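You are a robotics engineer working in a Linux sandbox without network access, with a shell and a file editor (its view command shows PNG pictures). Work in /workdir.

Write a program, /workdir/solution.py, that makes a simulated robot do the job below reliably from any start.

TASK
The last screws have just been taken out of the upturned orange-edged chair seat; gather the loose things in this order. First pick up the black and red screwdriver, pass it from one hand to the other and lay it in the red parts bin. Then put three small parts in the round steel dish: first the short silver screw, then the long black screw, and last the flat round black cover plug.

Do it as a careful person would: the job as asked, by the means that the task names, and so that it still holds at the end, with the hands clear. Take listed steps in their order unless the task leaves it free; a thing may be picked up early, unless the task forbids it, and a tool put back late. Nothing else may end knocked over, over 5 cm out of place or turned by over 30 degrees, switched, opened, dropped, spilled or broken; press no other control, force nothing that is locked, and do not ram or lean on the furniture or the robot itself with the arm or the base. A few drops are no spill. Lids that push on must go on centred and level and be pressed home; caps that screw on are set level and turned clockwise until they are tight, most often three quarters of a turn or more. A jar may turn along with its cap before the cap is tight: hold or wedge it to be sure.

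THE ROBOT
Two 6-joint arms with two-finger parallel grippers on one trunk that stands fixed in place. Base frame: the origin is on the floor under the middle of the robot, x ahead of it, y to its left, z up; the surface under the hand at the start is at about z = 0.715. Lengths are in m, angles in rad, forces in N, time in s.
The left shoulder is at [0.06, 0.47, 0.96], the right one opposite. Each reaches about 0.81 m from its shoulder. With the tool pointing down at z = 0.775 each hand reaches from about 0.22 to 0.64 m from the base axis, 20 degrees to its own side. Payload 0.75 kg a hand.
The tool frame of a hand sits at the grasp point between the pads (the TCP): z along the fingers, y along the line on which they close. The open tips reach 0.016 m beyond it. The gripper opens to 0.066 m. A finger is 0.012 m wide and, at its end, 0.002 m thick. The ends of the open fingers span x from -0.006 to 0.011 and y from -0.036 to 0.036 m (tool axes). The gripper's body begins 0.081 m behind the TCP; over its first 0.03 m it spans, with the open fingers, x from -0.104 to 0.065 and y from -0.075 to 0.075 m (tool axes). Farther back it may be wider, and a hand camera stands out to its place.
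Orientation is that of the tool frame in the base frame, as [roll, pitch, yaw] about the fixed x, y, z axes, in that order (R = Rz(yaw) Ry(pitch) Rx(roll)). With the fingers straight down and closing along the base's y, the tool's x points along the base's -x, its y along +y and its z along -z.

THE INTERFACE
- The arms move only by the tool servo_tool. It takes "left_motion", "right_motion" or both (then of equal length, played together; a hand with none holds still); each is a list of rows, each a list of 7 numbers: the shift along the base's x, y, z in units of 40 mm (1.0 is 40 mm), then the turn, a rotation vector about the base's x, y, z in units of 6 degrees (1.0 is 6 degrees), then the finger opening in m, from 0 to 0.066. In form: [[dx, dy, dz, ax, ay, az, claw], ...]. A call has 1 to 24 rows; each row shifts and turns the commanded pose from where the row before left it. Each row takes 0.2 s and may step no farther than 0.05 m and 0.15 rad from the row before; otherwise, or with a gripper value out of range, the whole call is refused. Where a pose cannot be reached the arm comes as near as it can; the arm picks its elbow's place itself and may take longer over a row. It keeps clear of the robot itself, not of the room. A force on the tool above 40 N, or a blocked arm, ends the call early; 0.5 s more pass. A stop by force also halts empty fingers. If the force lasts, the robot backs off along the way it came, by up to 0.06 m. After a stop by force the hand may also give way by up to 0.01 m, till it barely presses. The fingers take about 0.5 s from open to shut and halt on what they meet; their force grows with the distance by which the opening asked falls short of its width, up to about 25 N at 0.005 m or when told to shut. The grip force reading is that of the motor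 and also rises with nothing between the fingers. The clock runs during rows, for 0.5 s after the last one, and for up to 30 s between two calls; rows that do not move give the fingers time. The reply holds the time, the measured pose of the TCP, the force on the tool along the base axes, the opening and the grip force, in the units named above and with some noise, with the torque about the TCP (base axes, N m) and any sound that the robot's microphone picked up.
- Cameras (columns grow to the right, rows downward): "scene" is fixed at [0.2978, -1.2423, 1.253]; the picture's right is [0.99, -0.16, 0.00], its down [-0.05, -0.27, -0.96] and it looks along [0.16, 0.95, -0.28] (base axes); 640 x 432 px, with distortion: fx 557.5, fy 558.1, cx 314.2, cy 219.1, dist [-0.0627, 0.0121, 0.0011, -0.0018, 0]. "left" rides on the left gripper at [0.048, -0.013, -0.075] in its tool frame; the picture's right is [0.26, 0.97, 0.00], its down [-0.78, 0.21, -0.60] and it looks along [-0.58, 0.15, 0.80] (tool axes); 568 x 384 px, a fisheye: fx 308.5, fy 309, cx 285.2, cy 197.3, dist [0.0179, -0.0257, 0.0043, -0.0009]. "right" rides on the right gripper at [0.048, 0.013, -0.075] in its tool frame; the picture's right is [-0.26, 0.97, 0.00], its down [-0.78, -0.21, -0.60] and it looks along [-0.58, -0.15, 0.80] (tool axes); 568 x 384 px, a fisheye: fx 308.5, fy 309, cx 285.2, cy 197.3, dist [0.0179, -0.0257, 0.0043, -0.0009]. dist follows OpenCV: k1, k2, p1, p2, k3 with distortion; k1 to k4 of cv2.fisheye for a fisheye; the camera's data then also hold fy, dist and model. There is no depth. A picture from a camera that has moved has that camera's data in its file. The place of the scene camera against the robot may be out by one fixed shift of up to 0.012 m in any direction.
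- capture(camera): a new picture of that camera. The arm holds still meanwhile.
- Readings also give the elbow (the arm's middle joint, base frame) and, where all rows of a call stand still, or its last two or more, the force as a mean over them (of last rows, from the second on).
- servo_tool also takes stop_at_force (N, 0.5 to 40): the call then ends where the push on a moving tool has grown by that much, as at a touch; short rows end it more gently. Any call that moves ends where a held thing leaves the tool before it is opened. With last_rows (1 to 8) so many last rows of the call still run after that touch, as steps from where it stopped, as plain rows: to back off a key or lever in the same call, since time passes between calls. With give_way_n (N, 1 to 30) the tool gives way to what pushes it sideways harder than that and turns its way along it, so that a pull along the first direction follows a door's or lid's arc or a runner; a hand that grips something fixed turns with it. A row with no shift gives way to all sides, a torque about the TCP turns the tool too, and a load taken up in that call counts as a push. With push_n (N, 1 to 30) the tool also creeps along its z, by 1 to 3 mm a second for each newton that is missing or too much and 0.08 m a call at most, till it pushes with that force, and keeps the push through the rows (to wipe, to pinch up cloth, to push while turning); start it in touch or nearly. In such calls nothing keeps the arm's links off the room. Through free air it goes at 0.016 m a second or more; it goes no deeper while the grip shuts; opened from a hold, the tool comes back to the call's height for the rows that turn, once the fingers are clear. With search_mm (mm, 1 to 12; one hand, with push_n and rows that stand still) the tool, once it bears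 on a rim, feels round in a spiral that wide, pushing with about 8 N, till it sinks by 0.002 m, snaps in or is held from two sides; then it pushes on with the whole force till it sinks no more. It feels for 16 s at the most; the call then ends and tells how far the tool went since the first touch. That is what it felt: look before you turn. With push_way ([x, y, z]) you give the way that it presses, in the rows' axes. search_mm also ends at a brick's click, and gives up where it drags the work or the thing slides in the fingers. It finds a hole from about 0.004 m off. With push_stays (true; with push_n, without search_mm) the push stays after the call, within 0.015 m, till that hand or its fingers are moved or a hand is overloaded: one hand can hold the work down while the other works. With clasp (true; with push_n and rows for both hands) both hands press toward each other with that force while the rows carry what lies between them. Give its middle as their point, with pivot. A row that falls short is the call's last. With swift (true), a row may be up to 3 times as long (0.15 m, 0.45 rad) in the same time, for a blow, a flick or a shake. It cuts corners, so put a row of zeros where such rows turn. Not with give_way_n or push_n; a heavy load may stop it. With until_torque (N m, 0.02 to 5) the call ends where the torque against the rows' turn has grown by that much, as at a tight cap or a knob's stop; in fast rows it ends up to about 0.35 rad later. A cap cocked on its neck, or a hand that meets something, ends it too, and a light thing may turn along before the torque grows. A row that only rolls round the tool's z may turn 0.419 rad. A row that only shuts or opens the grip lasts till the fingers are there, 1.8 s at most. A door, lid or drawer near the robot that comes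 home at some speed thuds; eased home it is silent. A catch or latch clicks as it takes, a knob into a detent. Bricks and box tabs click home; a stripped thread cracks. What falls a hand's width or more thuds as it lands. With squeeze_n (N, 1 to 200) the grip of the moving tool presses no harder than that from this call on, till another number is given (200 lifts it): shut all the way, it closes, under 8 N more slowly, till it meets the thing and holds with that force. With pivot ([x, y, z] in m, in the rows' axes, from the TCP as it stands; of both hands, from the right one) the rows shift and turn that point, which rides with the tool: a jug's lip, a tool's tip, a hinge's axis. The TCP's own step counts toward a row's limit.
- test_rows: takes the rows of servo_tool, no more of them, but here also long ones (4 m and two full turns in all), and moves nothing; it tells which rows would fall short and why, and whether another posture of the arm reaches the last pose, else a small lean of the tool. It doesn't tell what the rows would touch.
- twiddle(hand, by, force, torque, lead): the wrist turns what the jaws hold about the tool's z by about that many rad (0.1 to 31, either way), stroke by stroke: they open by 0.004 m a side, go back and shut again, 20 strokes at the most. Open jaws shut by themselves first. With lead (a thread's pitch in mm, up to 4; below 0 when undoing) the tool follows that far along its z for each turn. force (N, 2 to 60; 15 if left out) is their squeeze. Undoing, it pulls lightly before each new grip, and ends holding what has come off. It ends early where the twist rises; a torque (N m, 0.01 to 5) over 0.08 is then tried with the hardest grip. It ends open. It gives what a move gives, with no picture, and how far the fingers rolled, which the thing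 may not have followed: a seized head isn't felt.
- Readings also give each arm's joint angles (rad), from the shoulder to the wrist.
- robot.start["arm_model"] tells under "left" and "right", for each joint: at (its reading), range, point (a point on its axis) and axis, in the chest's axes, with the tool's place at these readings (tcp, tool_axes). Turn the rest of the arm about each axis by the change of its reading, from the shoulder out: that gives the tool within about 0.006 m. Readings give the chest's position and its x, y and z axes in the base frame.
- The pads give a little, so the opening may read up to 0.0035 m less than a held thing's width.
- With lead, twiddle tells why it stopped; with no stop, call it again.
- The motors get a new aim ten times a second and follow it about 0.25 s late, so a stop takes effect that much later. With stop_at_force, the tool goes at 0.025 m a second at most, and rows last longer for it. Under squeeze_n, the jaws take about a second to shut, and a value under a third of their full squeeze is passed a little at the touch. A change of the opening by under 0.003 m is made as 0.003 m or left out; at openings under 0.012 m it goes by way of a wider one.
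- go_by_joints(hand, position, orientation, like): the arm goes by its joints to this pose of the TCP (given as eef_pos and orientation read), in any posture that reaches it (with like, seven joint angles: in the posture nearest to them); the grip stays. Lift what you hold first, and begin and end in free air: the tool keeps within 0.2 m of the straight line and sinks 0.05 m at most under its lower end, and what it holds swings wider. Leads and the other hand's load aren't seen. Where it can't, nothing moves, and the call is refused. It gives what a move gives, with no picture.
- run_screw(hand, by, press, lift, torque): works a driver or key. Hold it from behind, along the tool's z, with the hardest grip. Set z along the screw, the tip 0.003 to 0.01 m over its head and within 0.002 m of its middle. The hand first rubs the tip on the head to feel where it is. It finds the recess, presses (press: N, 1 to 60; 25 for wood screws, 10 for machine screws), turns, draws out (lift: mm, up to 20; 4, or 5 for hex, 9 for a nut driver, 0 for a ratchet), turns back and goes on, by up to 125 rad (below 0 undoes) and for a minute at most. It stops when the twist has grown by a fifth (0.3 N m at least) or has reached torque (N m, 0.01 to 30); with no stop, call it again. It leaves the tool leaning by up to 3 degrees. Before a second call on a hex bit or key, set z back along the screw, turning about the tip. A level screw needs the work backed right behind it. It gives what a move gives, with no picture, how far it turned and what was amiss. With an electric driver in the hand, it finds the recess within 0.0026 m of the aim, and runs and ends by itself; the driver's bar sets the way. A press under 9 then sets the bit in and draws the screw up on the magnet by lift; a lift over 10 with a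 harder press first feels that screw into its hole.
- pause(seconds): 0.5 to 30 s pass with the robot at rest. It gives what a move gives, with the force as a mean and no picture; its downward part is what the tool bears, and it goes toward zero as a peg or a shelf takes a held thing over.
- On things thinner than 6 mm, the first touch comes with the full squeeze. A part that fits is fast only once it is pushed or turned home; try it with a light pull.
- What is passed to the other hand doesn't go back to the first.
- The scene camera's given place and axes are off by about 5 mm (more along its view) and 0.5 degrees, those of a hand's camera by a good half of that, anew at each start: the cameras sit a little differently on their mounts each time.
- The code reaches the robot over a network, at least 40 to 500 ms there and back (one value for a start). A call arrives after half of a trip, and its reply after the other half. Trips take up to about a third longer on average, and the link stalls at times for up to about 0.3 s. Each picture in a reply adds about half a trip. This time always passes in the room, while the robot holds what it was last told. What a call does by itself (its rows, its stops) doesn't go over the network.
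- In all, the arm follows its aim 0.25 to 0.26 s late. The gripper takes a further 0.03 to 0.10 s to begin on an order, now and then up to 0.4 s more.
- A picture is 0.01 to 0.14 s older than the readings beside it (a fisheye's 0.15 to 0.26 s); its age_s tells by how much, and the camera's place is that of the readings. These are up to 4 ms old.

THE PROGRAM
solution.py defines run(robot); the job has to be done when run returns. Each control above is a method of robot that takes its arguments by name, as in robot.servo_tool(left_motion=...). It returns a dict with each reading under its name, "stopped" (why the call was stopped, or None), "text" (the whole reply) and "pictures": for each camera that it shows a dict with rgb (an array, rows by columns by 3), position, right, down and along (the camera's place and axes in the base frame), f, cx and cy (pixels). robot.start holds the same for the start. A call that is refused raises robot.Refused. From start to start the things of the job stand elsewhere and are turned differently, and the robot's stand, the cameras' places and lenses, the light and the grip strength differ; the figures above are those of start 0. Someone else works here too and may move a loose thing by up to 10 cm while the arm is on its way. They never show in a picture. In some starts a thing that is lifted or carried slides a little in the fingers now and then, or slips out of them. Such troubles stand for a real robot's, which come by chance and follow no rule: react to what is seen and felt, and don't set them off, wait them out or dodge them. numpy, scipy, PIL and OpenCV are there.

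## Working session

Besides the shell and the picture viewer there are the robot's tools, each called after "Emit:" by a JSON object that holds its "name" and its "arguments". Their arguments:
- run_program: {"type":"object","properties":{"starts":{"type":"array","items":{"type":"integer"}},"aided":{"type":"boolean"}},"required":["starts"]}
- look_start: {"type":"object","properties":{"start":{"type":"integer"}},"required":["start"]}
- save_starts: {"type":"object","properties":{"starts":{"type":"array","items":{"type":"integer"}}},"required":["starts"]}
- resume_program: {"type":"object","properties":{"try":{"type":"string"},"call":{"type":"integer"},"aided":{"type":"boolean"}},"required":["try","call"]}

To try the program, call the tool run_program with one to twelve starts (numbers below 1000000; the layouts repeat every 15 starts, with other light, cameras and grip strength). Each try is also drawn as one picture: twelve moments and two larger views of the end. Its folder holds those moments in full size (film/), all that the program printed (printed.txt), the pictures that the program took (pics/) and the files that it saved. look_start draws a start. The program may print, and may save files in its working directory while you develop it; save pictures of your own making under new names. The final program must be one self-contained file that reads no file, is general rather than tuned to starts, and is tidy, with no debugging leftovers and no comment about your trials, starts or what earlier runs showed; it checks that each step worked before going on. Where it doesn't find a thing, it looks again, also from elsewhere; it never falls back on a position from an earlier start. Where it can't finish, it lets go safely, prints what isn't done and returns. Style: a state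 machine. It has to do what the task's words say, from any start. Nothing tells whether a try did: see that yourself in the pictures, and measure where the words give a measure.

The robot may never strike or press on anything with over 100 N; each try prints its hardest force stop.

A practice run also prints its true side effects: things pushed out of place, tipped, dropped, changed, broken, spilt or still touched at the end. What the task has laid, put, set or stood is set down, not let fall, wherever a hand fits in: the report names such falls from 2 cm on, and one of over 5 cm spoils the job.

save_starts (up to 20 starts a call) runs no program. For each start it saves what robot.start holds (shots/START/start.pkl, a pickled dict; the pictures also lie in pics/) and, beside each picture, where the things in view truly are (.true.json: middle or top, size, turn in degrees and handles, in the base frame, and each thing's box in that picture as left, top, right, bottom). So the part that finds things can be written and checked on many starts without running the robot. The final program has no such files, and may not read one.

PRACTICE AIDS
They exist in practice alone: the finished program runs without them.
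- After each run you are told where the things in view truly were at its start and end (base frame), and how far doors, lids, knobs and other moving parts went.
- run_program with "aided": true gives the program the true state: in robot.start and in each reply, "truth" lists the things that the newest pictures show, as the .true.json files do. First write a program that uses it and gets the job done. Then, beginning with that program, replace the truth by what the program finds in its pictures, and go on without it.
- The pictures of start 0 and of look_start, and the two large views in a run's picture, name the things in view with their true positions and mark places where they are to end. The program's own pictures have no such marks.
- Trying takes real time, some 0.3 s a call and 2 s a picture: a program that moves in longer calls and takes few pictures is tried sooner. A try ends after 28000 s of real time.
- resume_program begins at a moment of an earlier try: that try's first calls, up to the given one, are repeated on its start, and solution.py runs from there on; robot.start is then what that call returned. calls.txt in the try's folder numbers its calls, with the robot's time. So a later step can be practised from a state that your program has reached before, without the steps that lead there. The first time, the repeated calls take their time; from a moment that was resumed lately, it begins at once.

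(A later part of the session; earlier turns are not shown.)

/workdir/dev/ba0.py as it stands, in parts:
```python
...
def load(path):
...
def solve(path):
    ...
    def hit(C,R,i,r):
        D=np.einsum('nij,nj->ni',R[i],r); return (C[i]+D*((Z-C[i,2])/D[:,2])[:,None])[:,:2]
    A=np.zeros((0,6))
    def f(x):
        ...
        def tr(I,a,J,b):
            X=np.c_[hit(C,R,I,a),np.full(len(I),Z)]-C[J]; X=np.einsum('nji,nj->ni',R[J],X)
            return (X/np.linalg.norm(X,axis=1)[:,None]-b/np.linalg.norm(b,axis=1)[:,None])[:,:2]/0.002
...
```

View /workdir/dev/m.png

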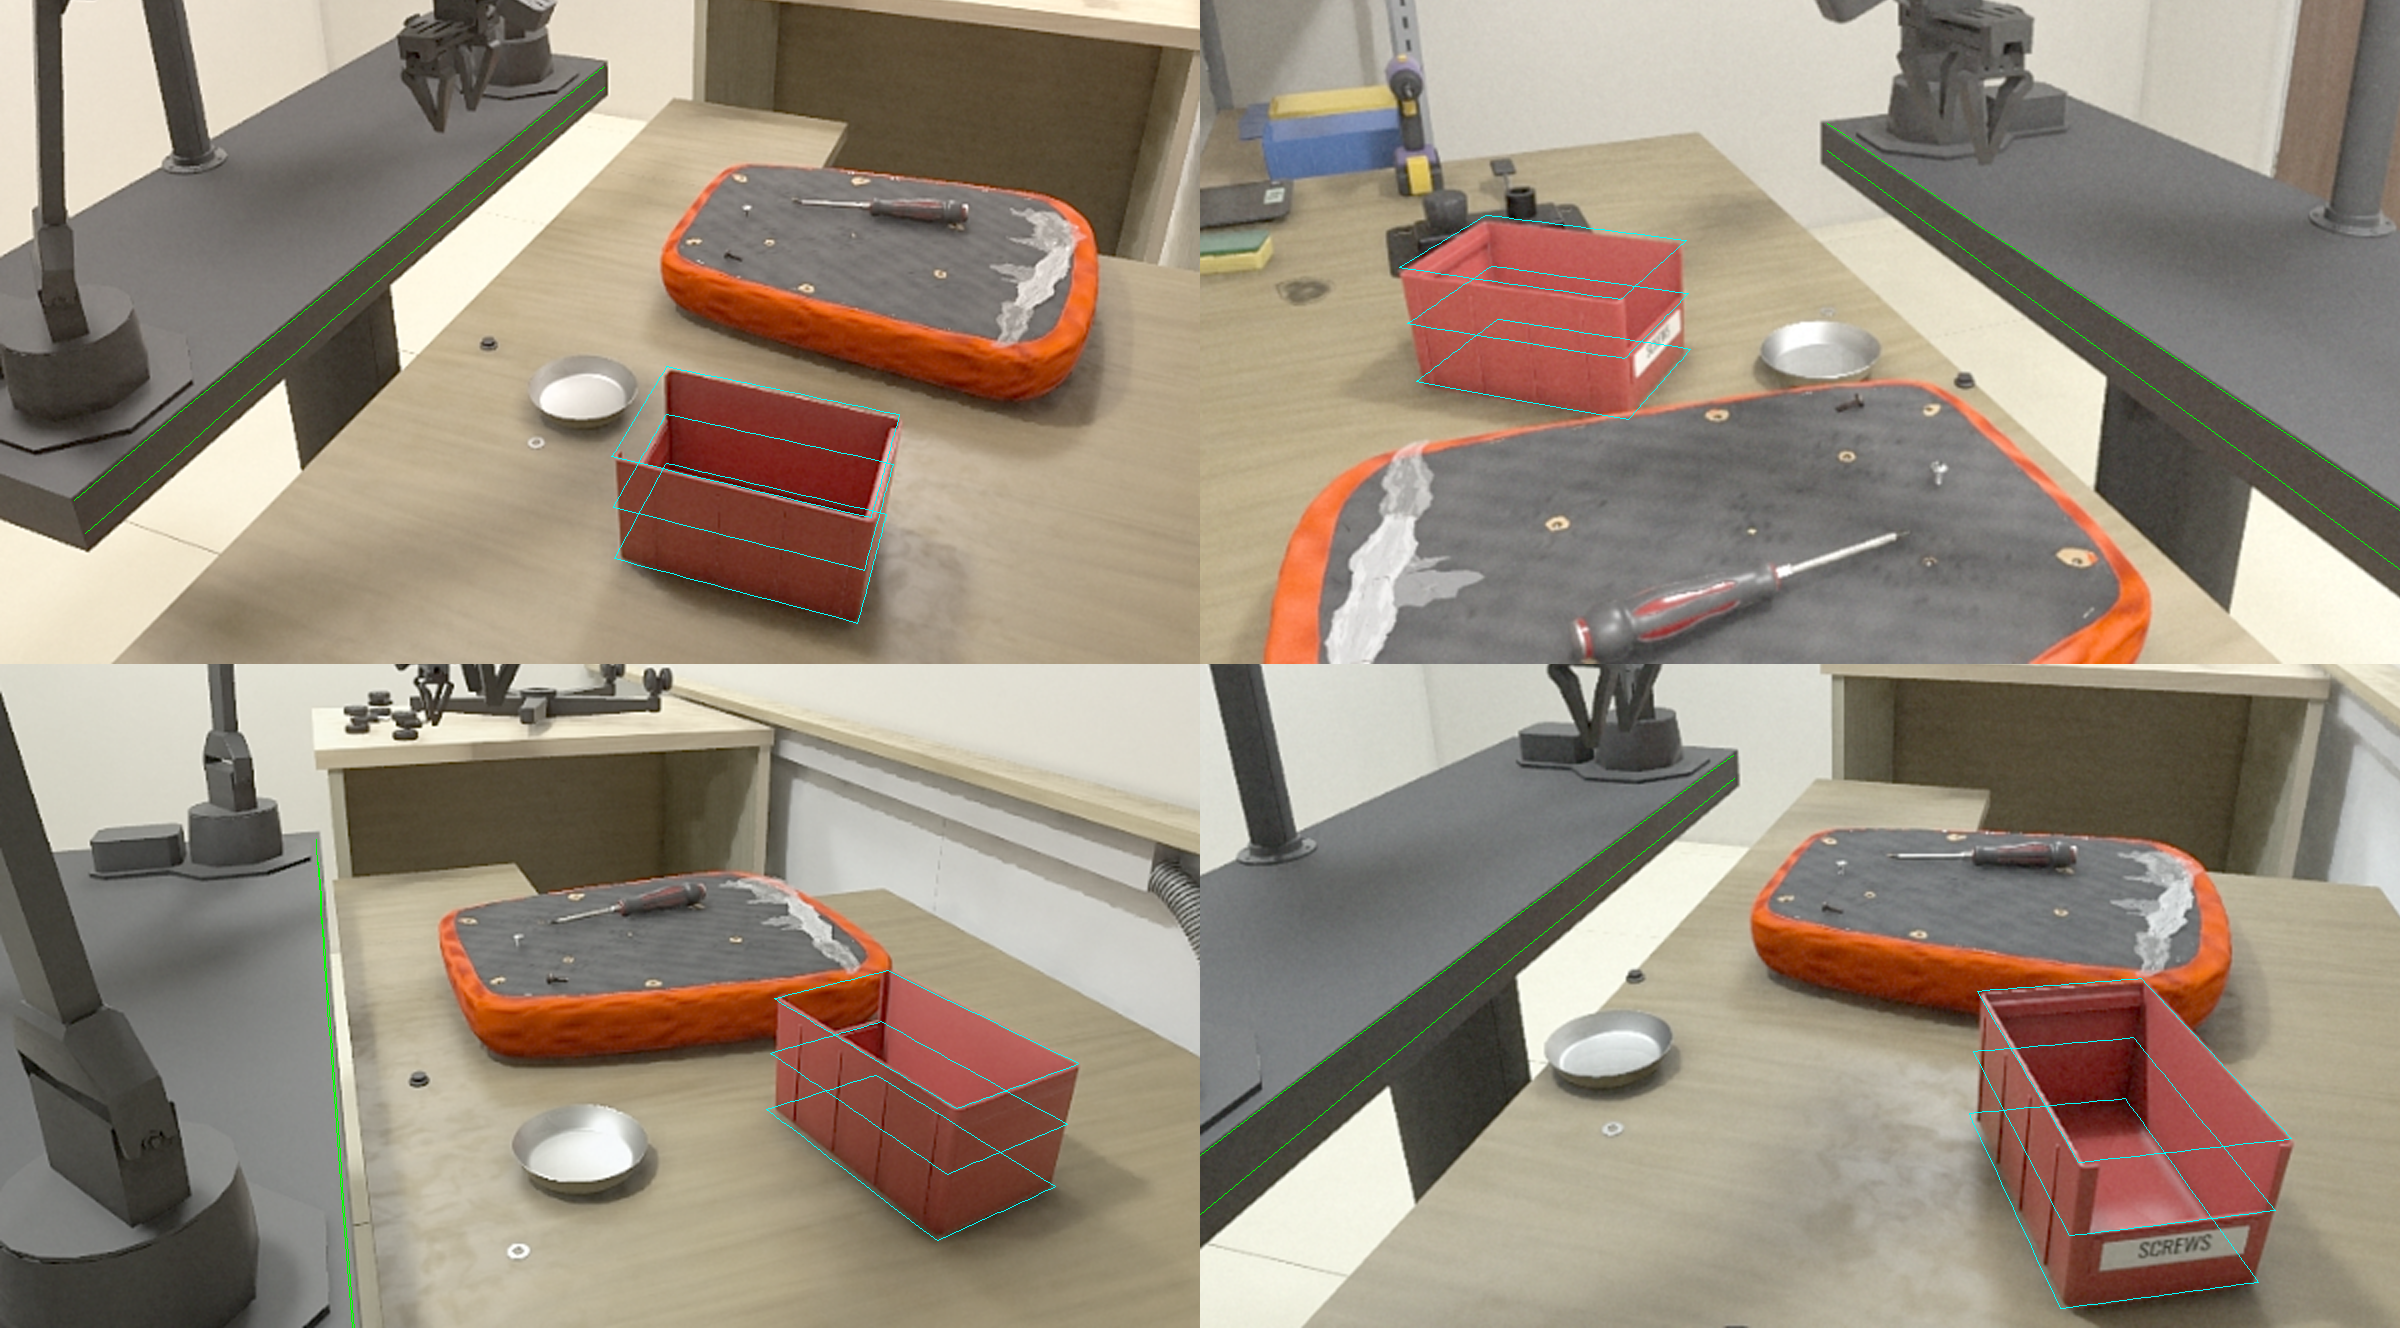

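```bash
cd /workdir; mkdir -p dev/parts; cat > dev/parts/00_head.py <<'E'
"""Clears the upturned chair seat.

The screwdriver goes from the left hand to the right one and into the red bin; then the short
screw, the long screw and the cover plug go into the steel dish. Everything is found with the
hand cameras, which are calibrated on the way against the fingers and against each other.
Lengths are in m, angles in rad, places in the base frame.
"""
import itertools
from collections import Counter, namedtuple

import cv2
import numpy as np
from scipy.ndimage import map_coordinates
from scipy.optimize import least_squares, minimize
from scipy.spatial.transform import Rotation

TABLE_Z = 0.715
SEAT_Z = TABLE_Z + 0.080
OPEN = 0.066
FINGERTIP = np.array([0.003, 0.0, 0.0157])
UP = np.array([0.0, 0.0, 1.0])


class Trouble(Exception):
    """A step did not work out."""


# ---------------------------------------------------------------- geometry

def rot_x(angle):
    c, s = np.cos(angle), np.sin(angle)
    return np.array([[1, 0, 0], [0, c, -s], [0, s, c]])


def rot_y(angle):
    c, s = np.cos(angle), np.sin(angle)
    return np.array([[c, 0, s], [0, 1, 0], [-s, 0, c]])


def rot_z(angle):
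    c, s = np.cos(angle), np.sin(angle)
    return np.array([[c, -s, 0], [s, c, 0], [0, 0, 1]])


def turn(vector):
    return cv2.Rodrigues(np.asarray(vector, float))[0]


def length(vectors):
    return np.linalg.norm(vectors, axis=-1)


def unit(vectors):
    return vectors / length(vectors)[..., None]


def bearing(vector):
    return np.arctan2(vector[1], vector[0])


def wrap(angle):
    return (angle + np.pi) % (2 * np.pi) - np.pi


def at_height(xy, z):
    xy = np.asarray(xy, float)[..., :2]
    return np.concatenate([xy, np.full(xy.shape[:-1] + (1,), z)], axis=-1)


def downward(heading, lean):
    """Tool axes with the fingers closing level and leaning from straight down toward heading."""
    return rot_z(heading) @ rot_y(np.pi - lean)


class Pose(namedtuple("Pose", "p R")):
    """A frame: its origin and its axes as columns."""

    @classmethod
    def holding(cls, local, place, axes):
        """The frame with these axes that has its point `local` at `place`."""
        return cls(place - axes @ local, axes)

    def out(self, local):
        return self.p + local @ self.R.T

    def into(self, points):
        return (points - self.p) @ self.R

    def then(self, inner):
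        return Pose(self.out(inner.p), self.R @ inner.R)

    def inverse(self):
        return Pose(-self.p @ self.R, self.R.T)

    def shifted(self, shift):
        return Pose(self.p + shift, self.R)

    def nudged(self, step):
        return Pose(self.p + step[:3], turn(step[3:]) @ self.R)
E
cat > dev/parts/10_arm.py <<'E'


# ---------------------------------------------------------------- arms

def stated_pose(picture):
    axes = np.array([picture["right"], picture["down"], picture["along"]]).T
    return Pose(np.array(picture["position"]), Rotation.from_matrix(axes).as_matrix())


class Arm:
    """One arm: its kinematics, what is known of their errors, and moves that allow for friction."""

    # Joint zeros (6), place of the shoulder (3), scale of the links (1), turn of the camera (3).
    ERROR_SPREAD = np.r_[0.008, 0.008, 0.01, 0.04, 0.04, 0.05, [0.0025] * 3, 0.006, [0.004] * 3]
    STRAIGHTEST_ELBOW = 0.5

    def __init__(self, robot, side):
        self.robot, self.side = robot, side
        model = robot.start["arm_model"][side]
        _, shoulder, _, elbow, _, wrist, _ = np.array(model["point"])
        self.mirror = np.sign(model["axis"][0][2])
        self.shoulder = shoulder + robot.start["chest position"]
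        self.upper, self.fore = length(elbow - shoulder), length(wrist - elbow)
        self.hand = length(model["tcp"] - wrist)
        self.crook = np.arccos((elbow - shoulder)[2] / self.upper) - model["at"][1]
        self.lowest, self.highest = (np.delete(model["range"], 2, axis=0) + [0.1, -0.1]).T
        self.lowest[2], self.lowest[4] = self.STRAIGHTEST_ELBOW, 0.2
        self.error = np.zeros(len(self.ERROR_SPREAD))
        self.read(robot.start)
        self.stated_mount = self.reading.inverse().then(stated_pose(robot.start["pictures"][side]))
        self.mount = self.stated_mount
        self.command, self.opening = self.reading, OPEN
        self.lag, self.bias = np.zeros(6), np.zeros(6)

    def read(self, reply):
        axes = Rotation.from_euler("xyz", reply[self.side + "_orientation"]).as_matrix()
        self.reading = Pose(np.array(reply[self.side + "_eef_pos"]), axes)
        self.joints = self.inverse(self.reading)
        self.gap = reply[self.side + "_finger_gap"]

    def elbow_and_wrist(self, q, scale=1.0):
        waist = rot_z(self.mirror * q[0])
        elbow = self.shoulder + scale * self.upper * waist @ rot_y(q[1] + self.crook)[:, 2]
        return elbow, elbow + scale * self.fore * waist @ rot_y(q[1] + q[2])[:, 2]

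    def forward(self, q, scale=1.0):
        axes = (rot_z(self.mirror * q[0]) @ rot_y(q[1] + q[2]) @ rot_z(self.mirror * q[3])
                @ rot_y(q[4]) @ rot_z(self.mirror * q[5]))
        return Pose(self.elbow_and_wrist(q, scale)[1] + self.hand * axes[:, 2], axes)

    def inverse(self, pose, scale=1.0):
        wrist = (pose.p - self.hand * pose.R[:, 2] - self.shoulder) / scale
        cosine = (wrist @ wrist - self.upper ** 2 - self.fore ** 2) / (2 * self.upper * self.fore)
        bend = np.arccos(np.clip(cosine, -1, 1))
        pitch = (np.arctan2(length(wrist[:2]), wrist[2])
                 - np.arctan2(self.fore * np.sin(bend), self.upper + self.fore * np.cos(bend)))
        rest = (rot_z(bearing(wrist)) @ rot_y(pitch + bend)).T @ pose.R
        return np.array([self.mirror * bearing(wrist), pitch - self.crook, bend + self.crook,
                         self.mirror * bearing(rest[:, 2]), np.arccos(np.clip(rest[2, 2], -1, 1)),
                         self.mirror * np.arctan2(rest[2, 1], -rest[2, 0])])

    def true_pose(self, joints, error=None):
        """Where the tool really is at these joint readings."""
        error = self.error if error is None else error
        return self.forward(joints + error[:6], 1 + error[9]).shifted(error[6:9])

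    def joints_for(self, pose):
        return self.inverse(pose.shifted(-self.error[6:9]), 1 + self.error[9]) - self.error[:6]

    def room(self, pose):
        """How far the nearest joint is from its end at this pose; below zero it is out of reach."""
        q = self.joints_for(pose)
        return min((q - self.lowest).min(), (self.highest - q).min())

    @property
    def pose(self):
        return self.true_pose(self.joints)

    def bearing_to(self, place):
        return bearing(place[:2] - self.shoulder[:2])

    def lag_after(self, lag, step, q):
        """How far friction leaves each joint from its command after a step toward q."""
        reach = length((self.elbow_and_wrist(q)[1] + self.forward(q).p)[:2] / 2 - self.shoulder[:2])
        ahead = np.array([-0.0015, 0.0, -0.004, 0.0, -0.002, 0.0])
        back = np.array([0.0015, max(0.085 * reach - 0.014, 0.0), 0.004, 0.0, 0.002, 0.0])
        return np.where(np.abs(step) < 0.0008, lag, np.where(step > 0, ahead, back))

    def follow(self, path, opening=None):
        """Runs through these joint readings, one to a row."""
        if opening is not None:
            self.opening = opening
        commands, before = [], self.joints
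        for q in path:
            self.lag, before = self.lag_after(self.lag, q - before, q), q
            aim = self.inverse(self.forward(q - self.lag).nudged(-self.bias))
            commands.append(self.forward(np.clip(aim, self.lowest - [0.08, 0.08, 0.2, 0.08, 0.15, 0.08],
                                                 self.highest + 0.08)))
        self.send([(pose, self.opening) for pose in commands + commands[-1:] * 2])

    def send(self, steps):
        """Plays commanded poses and openings; raises Trouble if the robot ends a call early."""
        for first in range(0, len(steps), 24):
            rows = []
            for pose, opening in steps[first:first + 24]:
                shift = pose.p - self.command.p
                twist = Rotation.from_matrix(pose.R @ self.command.R.T).as_rotvec()
                step = np.r_[shift, twist] / max(1, length(shift) / 0.049, length(twist) / 0.148)
                rows.append([*(step[:3] / 0.04), *(np.degrees(step[3:]) / 6), float(opening)])
                self.command = self.command.nudged(step)
            reply = self.robot.servo_tool(**{self.side + "_motion": rows})
            self.read(reply)
            if reply["stopped"] or length(self.reading.p - self.command.p) > 0.06:
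                self.command, self.lag, self.bias = self.reading, np.zeros(6), np.zeros(6)
                raise Trouble(f"the {self.side} arm stopped short ({reply['stopped']})")

    def learn_bias(self):
        """Notes how the arm, at rest in free air, stands off its command."""
        unlagged = self.forward(self.joints - self.lag)
        self.bias = np.r_[unlagged.p - self.command.p,
                          Rotation.from_matrix(unlagged.R @ self.command.R.T).as_rotvec()]

    def swing_path(self, start, end):
        a, b = self.forward(start), self.forward(end)
        count = max(length(b.p - a.p) / 0.025, np.abs(end - start).max() / 0.09,
                    Rotation.from_matrix(b.R @ a.R.T).magnitude() / 0.1)
        return list(np.linspace(start, end, int(np.ceil(count)) + 1)[1:])

    def line(self, pose, opening=None, step=0.012, free=True):
        """Moves straight to a pose; free is False where the move may end in a touch."""
        start = self.pose
        way = np.r_[pose.p - start.p, Rotation.from_matrix(pose.R @ start.R.T).as_rotvec()]
        count = int(max(length(way[:3]) / step, length(way[3:]) / 0.08)) + 1
        self.follow([self.joints_for(start.nudged(way * (k + 1) / count)) for k in range(count)], opening)
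        if free:
            self.learn_bias()

    def settle(self, pose, within=0.0015, opening=None, step=0.012):
        """Moves straight to a pose and corrects until the readings agree with it."""
        for _ in range(4):
            self.line(pose, opening, step)
            if length(self.pose.p - pose.p) < within:
                return

    def set_fingers(self, opening, step=0.02):
        """Opens or shuts the fingers, by at most `step` a row, with the arm at rest."""
        count = int(abs(opening - self.gap) / step) + 1
        openings = list(np.linspace(min(max(self.gap, 0.0), OPEN), opening, count + 1)[1:])
        self.opening = opening
        self.send([(self.command, value) for value in openings + [opening] * 3])
E
cat > dev/parts/20_view.py <<'E'


# ---------------------------------------------------------------- pictures

def finger_points(points, side, gap):
    """Points of a finger (x, depth from the plane of its tip, z) in the tool frame."""
    return (np.asarray(points) + [0, gap / 2, 0]) * [1, side, 1]


class Sheet(namedtuple("Sheet", "rgb seen corner pitch z")):
    """A picture redrawn on a level plane, with columns along x and rows along y."""

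    def place(self, pixels):
        return at_height(self.corner + np.asarray(pixels) * self.pitch, self.z)

    def pixel(self, places):
        return (np.asarray(places)[..., :2] - self.corner) / self.pitch

    def inside(self, outline):
        mask = np.zeros(self.seen.shape, np.uint8)
        return cv2.fillPoly(mask, [np.round(self.pixel(outline)).astype(np.int32)], 1) > 0


class View:
    """A picture of a hand camera, with the joint readings at which it was taken."""

    FINGER_SECTIONS = [(0.0157, -0.002, 0.008, 0.0, 0.0025), (-0.007, -0.0103, 0.0126, 0.002, 0.012),
                       (-0.03, -0.0186, 0.0172, 0.0045, 0.022), (-0.042, -0.023, 0.02, 0.0057, 0.03),
                       (-0.05, -0.026, 0.03, 0.006, 0.04), (-0.058, -0.029, 0.034, 0.006, 0.04),
                       (-0.068, -0.028, 0.031, 0.006, 0.045), (-0.09, -0.02, 0.02, 0.006, 0.045)]

    def __init__(self, arm, picture):
        self.arm, self.gap, self.rgb = arm, arm.gap, picture["rgb"]
        self.focal = np.array([picture["f"], picture["fy"]])
        self.middle = np.array([picture["cx"], picture["cy"]])
        self.bulge = np.r_[np.asarray(picture["dist"])[3::-1], 1.0]
        self.joints = arm.inverse(stated_pose(picture).then(arm.stated_mount.inverse()))
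        self.nudge = np.zeros(6)
        self.features = {}
        self.refresh()

    def camera_at(self, error, nudge):
        mount = self.arm.mount.nudged(np.r_[0, 0, 0, error[10:]])
        return self.arm.true_pose(self.joints, error).nudged(nudge).then(mount)

    def refresh(self):
        self.camera = self.camera_at(self.arm.error, self.nudge)

    def lens(self, local):
        off_axis = length(local[..., :2]) + 1e-12
        angle = np.minimum(np.arctan2(off_axis, local[..., 2]), 1.6)
        radius = angle * np.polyval(self.bulge, angle ** 2)
        return self.middle + self.focal * local[..., :2] * (radius / off_axis)[..., None]

    def project(self, points):
        return self.lens(self.camera.into(points))

    def rays(self, pixels):
        flat = (pixels - self.middle) / self.focal
        radius = angle = length(flat)[..., None] + 1e-12
        for _ in range(8):
            angle = radius / np.polyval(self.bulge, angle ** 2)
        return np.concatenate([flat / radius * np.sin(angle), np.cos(angle)], axis=-1) @ self.camera.R.T

    def slide_to(self, points, z):
        """Slides points along their lines of sight to the height z."""
        sight = points - self.camera.p
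        return self.camera.p + sight * ((z - self.camera.p[2]) / sight[..., 2:])

    def paint_hull(self, mask, local, value):
        hull = cv2.convexHull(np.round(self.lens(local)).astype(np.int32))
        cv2.fillConvexPoly(mask, hull, value)

    def clear(self):
        """Mask of the pixels that the hand's own fingers leave free."""
        mask = np.ones(self.rgb.shape[:2], np.uint8)
        rings = np.array([[(x, y, z) for x in (x0, x1) for y in np.linspace(y0, y1, 4)]
                          for z, x0, x1, y0, y1 in self.FINGER_SECTIONS])
        for side, k in itertools.product((-1, 1), range(len(rings) - 1)):
            piece = finger_points(rings[k:k + 2].reshape(-1, 3), side, self.gap)
            self.paint_hull(mask, self.arm.mount.into(piece), 0)
        return cv2.erode(mask, np.ones((7, 7)), borderValue=0)

    def sheet(self, middle, half, pitch, z, coarsest=0.003):
        """The square round `middle` as it would look from above if it all lay at the height z."""
        corner = np.asarray(middle[:2]) - half
        steps = np.arange(int(2 * half / pitch) + 1, dtype=np.float32) * pitch
        local = self.camera.into(at_height(corner + np.dstack(np.meshgrid(steps, steps)), z))
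        pixels = self.lens(local).astype(np.float32)
        grain = (local ** 2).sum(-1) / max(self.camera.p[2] - z, 1e-3) / self.focal[0]
        seen = (cv2.remap(self.clear(), pixels, None, cv2.INTER_NEAREST) > 0) & (grain < coarsest)
        smooth = cv2.GaussianBlur(self.rgb, (0, 0), max(0.4 * pitch / grain.min(), 0.3))
        rgb = cv2.remap(smooth, pixels, None, cv2.INTER_CUBIC, borderMode=cv2.BORDER_REPLICATE)
        return Sheet(rgb, seen, corner, pitch, z)


def sample(image, pixels):
    return map_coordinates(image, [pixels[..., 1], pixels[..., 0]], order=1, mode="nearest")


def disc(radius):
    size = 2 * int(round(radius)) + 1
    return cv2.getStructuringElement(cv2.MORPH_ELLIPSE, (size, size))


def morph(mask, operation, radius):
    return cv2.morphologyEx(mask.astype(np.uint8), operation, disc(radius)) > 0


def tints(rgb, blur=1.0):
    """Log brightness, log of red over green and log of green over blue."""
    logs = np.log(cv2.GaussianBlur(rgb.astype(np.float32), (0, 0), blur) + 6)
    return logs.mean(-1), logs[..., 0] - logs[..., 1], logs[..., 1] - logs[..., 2]
E
cat > dev/parts/30_calib.py <<'E'


# ---------------------------------------------------------------- calibration

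FINGER_EDGES = [((0.0170, 0.0219, -0.030), (0.0078, 0.0023, 0.0157), 14),
                ((0.0078, 0.0, 0.0157), (-0.0020, 0.0, 0.0157), 8),
                ((-0.0020, 0.0, 0.0157), (-0.0221, 0.0056, -0.040), 14)]


def fit_mount(arm, views):
    """Finds where the camera sits on the hand from the outline of the open fingers."""
    image = cv2.GaussianBlur(np.mean([view.rgb.max(-1) for view in views], axis=0), (0, 0), 0.8)
    points, ahead = [], []
    for side, (start, end, count) in itertools.product((-1, 1), FINGER_EDGES):
        start, end = finger_points([start, end], side, OPEN)
        points.append(start + (end - start) * np.linspace(0.12, 0.88, count)[:, None])
        ahead.append(points[-1] - 0.01 * side * (end - start))
    points, ahead = np.vstack(points), np.vstack(ahead)

    def outline(step):
        mount = arm.stated_mount.nudged(step)
        pixels = views[0].lens(mount.into(points))
        return pixels, unit(views[0].lens(mount.into(ahead)) - pixels)[:, ::-1] * [1, -1]

    def contrast(step):
        pixels, outward = outline(step)
        ratio = (sample(image, pixels + 4 * outward) + 8) / (sample(image, pixels - 4 * outward) + 8)
        return np.clip(np.log(ratio), -0.6, 0.6).sum()

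    shifts = np.arange(-0.009, 0.0091, 0.0015)
    step = max((np.r_[shift, 0, 0, 0] for shift in itertools.product(shifts, repeat=3)), key=contrast)
    for reach in (6, 3):
        pixels, outward = outline(step)
        across = pixels + np.arange(-reach, reach + 0.1, 0.25)[:, None, None] * outward
        rise = sample(image, across + outward) - sample(image, across - outward)
        edge = across[rise.argmax(0), np.arange(len(pixels))]
        step = least_squares(
            lambda s: np.r_[((outline(s)[0] - edge) * outward).sum(1), s[:3] / 0.02, s[3:] / 0.01],
            step, loss="cauchy", x_scale=0.003).x
    arm.mount = arm.stated_mount.nudged(step)


class Calibration:
    """Learns the errors of both arms from marks on the seat and the table that several views share."""

    NUDGE_SPREAD = np.r_[[0.0006] * 3, [0.0025] * 3]
    RAY_SPREAD = 0.003

    def __init__(self, arms):
        self.arms, self.views = arms, []
        self.pairs, self.rays, self.heights = np.zeros((0, 2), int), np.zeros((0, 2, 3)), np.zeros(0)
        self.sift = cv2.SIFT_create(nfeatures=900, contrastThreshold=0.005)

    def describe(self, view, seat):
        """Picks out marks, kept as lines of sight in the camera's axes."""
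        middle = view.camera.p + 0.8 * (view.camera.p[2] - TABLE_Z) * view.camera.R[:, 2]
        for z in (SEAT_Z, TABLE_Z):
            sheet = view.sheet(middle, 0.28, 0.0008, z, coarsest=0.0022)
            mask = morph(sheet.seen & seat.surface(view, sheet), cv2.MORPH_ERODE, 5)
            marks, looks = self.sift.detectAndCompute(cv2.cvtColor(sheet.rgb, cv2.COLOR_RGB2GRAY),
                                                      mask.astype(np.uint8))
            if len(marks) >= 10:
                view.features[z] = unit(view.camera.into(sheet.place([m.pt for m in marks]))), looks

    def match(self, i, j, slack):
        views = self.views[i], self.views[j]
        for z in views[0].features.keys() & views[1].features.keys():
            (rays_a, looks_a), (rays_b, looks_b) = (view.features[z] for view in views)
            rays = np.array([(rays_a[best.queryIdx], rays_b[best.trainIdx])
                             for best, second in cv2.BFMatcher().knnMatch(looks_a, looks_b, k=2)
                             if best.distance < 0.82 * second.distance]).reshape(-1, 2, 3)
            rays = rays[np.unique(rays[:, 1].round(3), axis=0, return_index=True)[1]]
            a, b = (view.slide_to(view.camera.out(rays[:, k]), z)[:, :2] for k, view in enumerate(views))
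            near = length(a - b) < slack
            if near.sum() < 8:
                continue
            fit, agree = cv2.findHomography(a[near], b[near], cv2.RANSAC, 0.001)
            if fit is None or agree.sum() < 8:
                continue
            rays = rays[near][agree.ravel() > 0]
            rays = rays[::len(rays) // 30 + 1]
            self.rays = np.concatenate([self.rays, rays])
            self.pairs = np.concatenate([self.pairs, [(i, j)] * len(rays)])
            self.heights = np.concatenate([self.heights, [z] * len(rays)])

    def begin(self, views, seat):
        """Starts afresh from a set of views."""
        self.__init__(self.arms)
        self.views = list(views)
        for view in views:
            self.describe(view, seat)
        for i, j in itertools.combinations(range(len(views)), 2):
            self.match(i, j, 0.09)
        self.solve((30, 30, 10, 5, 2, 1, 1, 1))

    def add(self, view, seat):
        """Ties a new view to the ones taken nearest to it."""
        self.describe(view, seat)
        nearest = np.argsort([length(other.camera.p - view.camera.p) for other in self.views])
        self.views.append(view)
        for other in [*nearest[:4], *nearest[4:16:3]]:
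            self.match(other, len(self.views) - 1, 0.015)
        self.solve((5, 2, 1, 1))

    def misses(self, first, second):
        """By how much each mark, carried from one of its views to the other, misses there."""
        misses = []
        for a, b, k in ((first, second, 0), (second, first, 1)):
            sight = np.einsum("nij,nj->ni", a.R, self.rays[:, k])
            marks = a.p + sight * ((self.heights - a.p[:, 2]) / sight[:, 2])[:, None]
            misses.append(unit(np.einsum("nji,nj->ni", b.R, marks - b.p)) - self.rays[:, 1 - k])
        return np.hstack(misses) / self.RAY_SPREAD

    def solve(self, tolerances):
        """One robust Gauss-Newton step for each tolerance."""
        size = len(Arm.ERROR_SPREAD)
        spread = np.r_[np.tile(Arm.ERROR_SPREAD, 2), np.tile(self.NUDGE_SPREAD, len(self.views))]
        columns = np.array([np.r_[size * self.arms.index(view.arm) + np.arange(size),
                                  2 * size + 6 * k + np.arange(6)] for k, view in enumerate(self.views)])
        probes = np.vstack([np.zeros(size + 6), 1e-5 * np.eye(size + 6)])
        for tolerance in tolerances:
            values = np.concatenate([arm.error for arm in self.arms] + [view.nudge for view in self.views])
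            cameras = [[view.camera_at(*np.split(values[own] + probe, [size]))
                        for view, own in zip(self.views, columns)] for probe in probes]
            places, axes = (np.array([[pose[k] for pose in row] for row in cameras]) for k in (0, 1))
            first, second = ([Pose(p[index], R[index]) for p, R in zip(places, axes)]
                             for index in self.pairs.T)
            misses = self.misses(first[0], second[0])
            moved = ([self.misses(pose, second[0]) for pose in first[1:]]
                     + [self.misses(first[0], pose) for pose in second[1:]])
            weights = 1 / np.sqrt(1 + (misses ** 2).sum(1, keepdims=True) / (2 * tolerance) ** 2)
            slopes = np.stack([(m - misses) * weights / 1e-5 for m in moved], axis=-1)
            normal, gradient = np.diag(spread ** -2.0), values / spread ** 2
            for pair in np.unique(self.pairs, axis=0):
                rows, own = (self.pairs == pair).all(1), columns[pair].ravel()
                block = slopes[rows].reshape(-1, len(own))
                np.add.at(normal, np.ix_(own, own), block.T @ block)
                np.add.at(gradient, own, block.T @ (misses * weights)[rows].ravel())
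            values -= np.linalg.solve(normal, gradient)
            for k, arm in enumerate(self.arms):
                arm.error = values[size * k:size * (k + 1)]
            for view, own in zip(self.views, columns):
                view.nudge = values[own[size:]]
                view.refresh()
E
cat > dev/collect.py <<'E'

import pickle
def run(robot):
    np.set_printoptions(precision=1,suppress=True,linewidth=200)
    rng=np.random.default_rng(int(robot.start['right_eef_pos'][0]*1e4))
    L,R=Arm(robot,'left'),Arm(robot,'right'); log=[]; T={t['name']:t for t in robot.start['truth']}
    def go(a,pose,g=OPEN):
        assert a.room(pose)>-0.01,(pose,a.joints_for(pose))
        a.follow(a.swing_path(a.joints,a.joints_for(pose)),g); a.learn_bias(); print(a.side,'go',(a.pose.p-pose.p)*1000,a.bias*1000)
    def look(a,tag):
        r=robot.capture(camera=a.side); T.update({t['name']:t for t in r['truth']}); log.append((tag,a.side,a.gap,r['pictures'][a.side],dict(T)))
    def P(a,x,y,z,dh,lean): return Pose(np.array([x,y,z]),downward(a.bearing_to(np.array([x,y]))+np.radians(dh),np.radians(lean)))
    def reach(a,p,dh=0,l0=0):
        for lean in range(l0,46,5):
            pose=P(a,*p,dh,lean)
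            if a.room(pose)>0.03: return pose
    try:
        go(R,P(R,0.36,-0.42,1.02,0,-10)); look(R,'survey')
        for s in [(0.38,0.33,1.02,15,-12),(0.52,0.25,0.98,35,-5),(0.50,0.10,0.96,10,8),(0.36,0.08,0.96,55,0),(0.36,0.22,0.94,-25,10)]:
            go(L,P(L,*s)); look(L,'survey')
        go(L,P(L,0.34,0.42,1.0,0,0))
        for s in [(0.52,-0.33,1.0,-15,-10),(0.50,-0.14,0.98,15,3),(0.42,0.02,0.96,-20,20),(0.30,0.0,0.94,-35,0),(0.30,-0.18,0.96,15,-15)]:
            go(R,P(R,*s)); look(R,'survey')
        for a,names in ((R,['parts bin','parts dish','cover plug','washer','long screw','short screw']),(L,['long screw','short screw','cross-head screwdriver'])):
            for n in names:
                if n not in T: continue
                c=np.array(T[n]['centre']); c[0]=max(c[0],0.27)
                if n=='parts bin': c[:2]-=0.1*unit(c[:2]-a.shoulder[:2]); c[2]=0.88
                if n=='cross-head screwdriver': c[0]+=0.02;c[2]+=0.015
                top=reach(a,at_height(c,max(0.9,c[2]+0.1)),rng.uniform(-20,20))
                if top is None: continue
                go(a,top); look(a,n)
                if n=='parts bin': continue
                for dz in ((0.07,0.045) if n!='parts dish' else (0.08,)):
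                    p=Pose(c+dz*UP,top.R)
                    if a.room(p)<0: continue
                    for k in range(2): a.line(p,0.066 if dz>0.05 or 'driver' in n else 0.04); print('  line',(a.pose.p-p.p)*1000)
                    look(a,n)
                a.line(top); print('  up',(a.pose.p-top.p)*1000)
            go(a,P(a,0.34,a.shoulder[1]*0.9,1.0,0,0))
    finally:
        pickle.dump((robot.start,log),open('views.pkl','wb'))
E
cat dev/parts/{00,10,20,30}*.py dev/collect.py > solution.py; python3 -c "
from solution import *
import pickle,types
r=types.SimpleNamespace(start=pickle.load(open('shots/0/start.pkl','rb')))
L,R=Arm(r,'left'),Arm(r,'right'); print(L.joints,R.joints,L.forward(L.joints),L.reading)
def P(a,x,y,z,dh,lean): return Pose(np.array([x,y,z]),downward(a.bearing_to(np.array([x,y]))+np.radians(dh),np.radians(lean)))
for s in [(0.38,0.33,1.02,15,-12),(0.52,0.25,0.98,35,-5),(0.50,0.10,0.96,10,8),(0.36,0.08,0.96,55,0),(0.36,0.22,0.94,-25,10)]: print(L.room(P(L,*s)))
for s in [(0.36,-0.42,1.02,0,-10),(0.52,-0.33,1.0,-15,-10),(0.50,-0.14,0.98,15,3),(0.42,0.02,0.96,-20,20),(0.30,0.0,0.94,-35,0),(0.30,-0.18,0.96,15,-15)]: print(R.room(P(R,*s)))
"
```

```text
[-0.6152016   0.04770712  1.66756976 -0.00167695  1.46433083 -0.61525484] [ 0.87677342  0.12445158  1.41121748 -0.00167015  1.61572402  0.87509245] Pose(p=array([0.3563, 0.6798, 1.0142]), R=array([[-9.99487868e-01, -6.62778774e-05, -3.19999533e-02],
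       [ 5.92350142e-04,  9.99788194e-01, -2.05722369e-02],
       [ 3.19945389e-02, -2.05806564e-02, -9.99276131e-01]])) Pose(p=array([0.3563, 0.6798, 1.0142]), R=array([[-9.99487868e-01, -6.62778774e-05, -3.19999533e-02],
       [ 5.92350142e-04,  9.99788194e-01, -2.05722369e-02],
       [ 3.19945389e-02, -2.05806564e-02, -9.99276131e-01]]))
0.44665974739720826
0.4057291611255417
0.25757030171986917
0.6292952121916272
0.8142038463919175
0.509105280444782
0.2957315237352609
0.25013907184186335
0.32921026122850694
0.47321564908709046
0.5446053173388774
```

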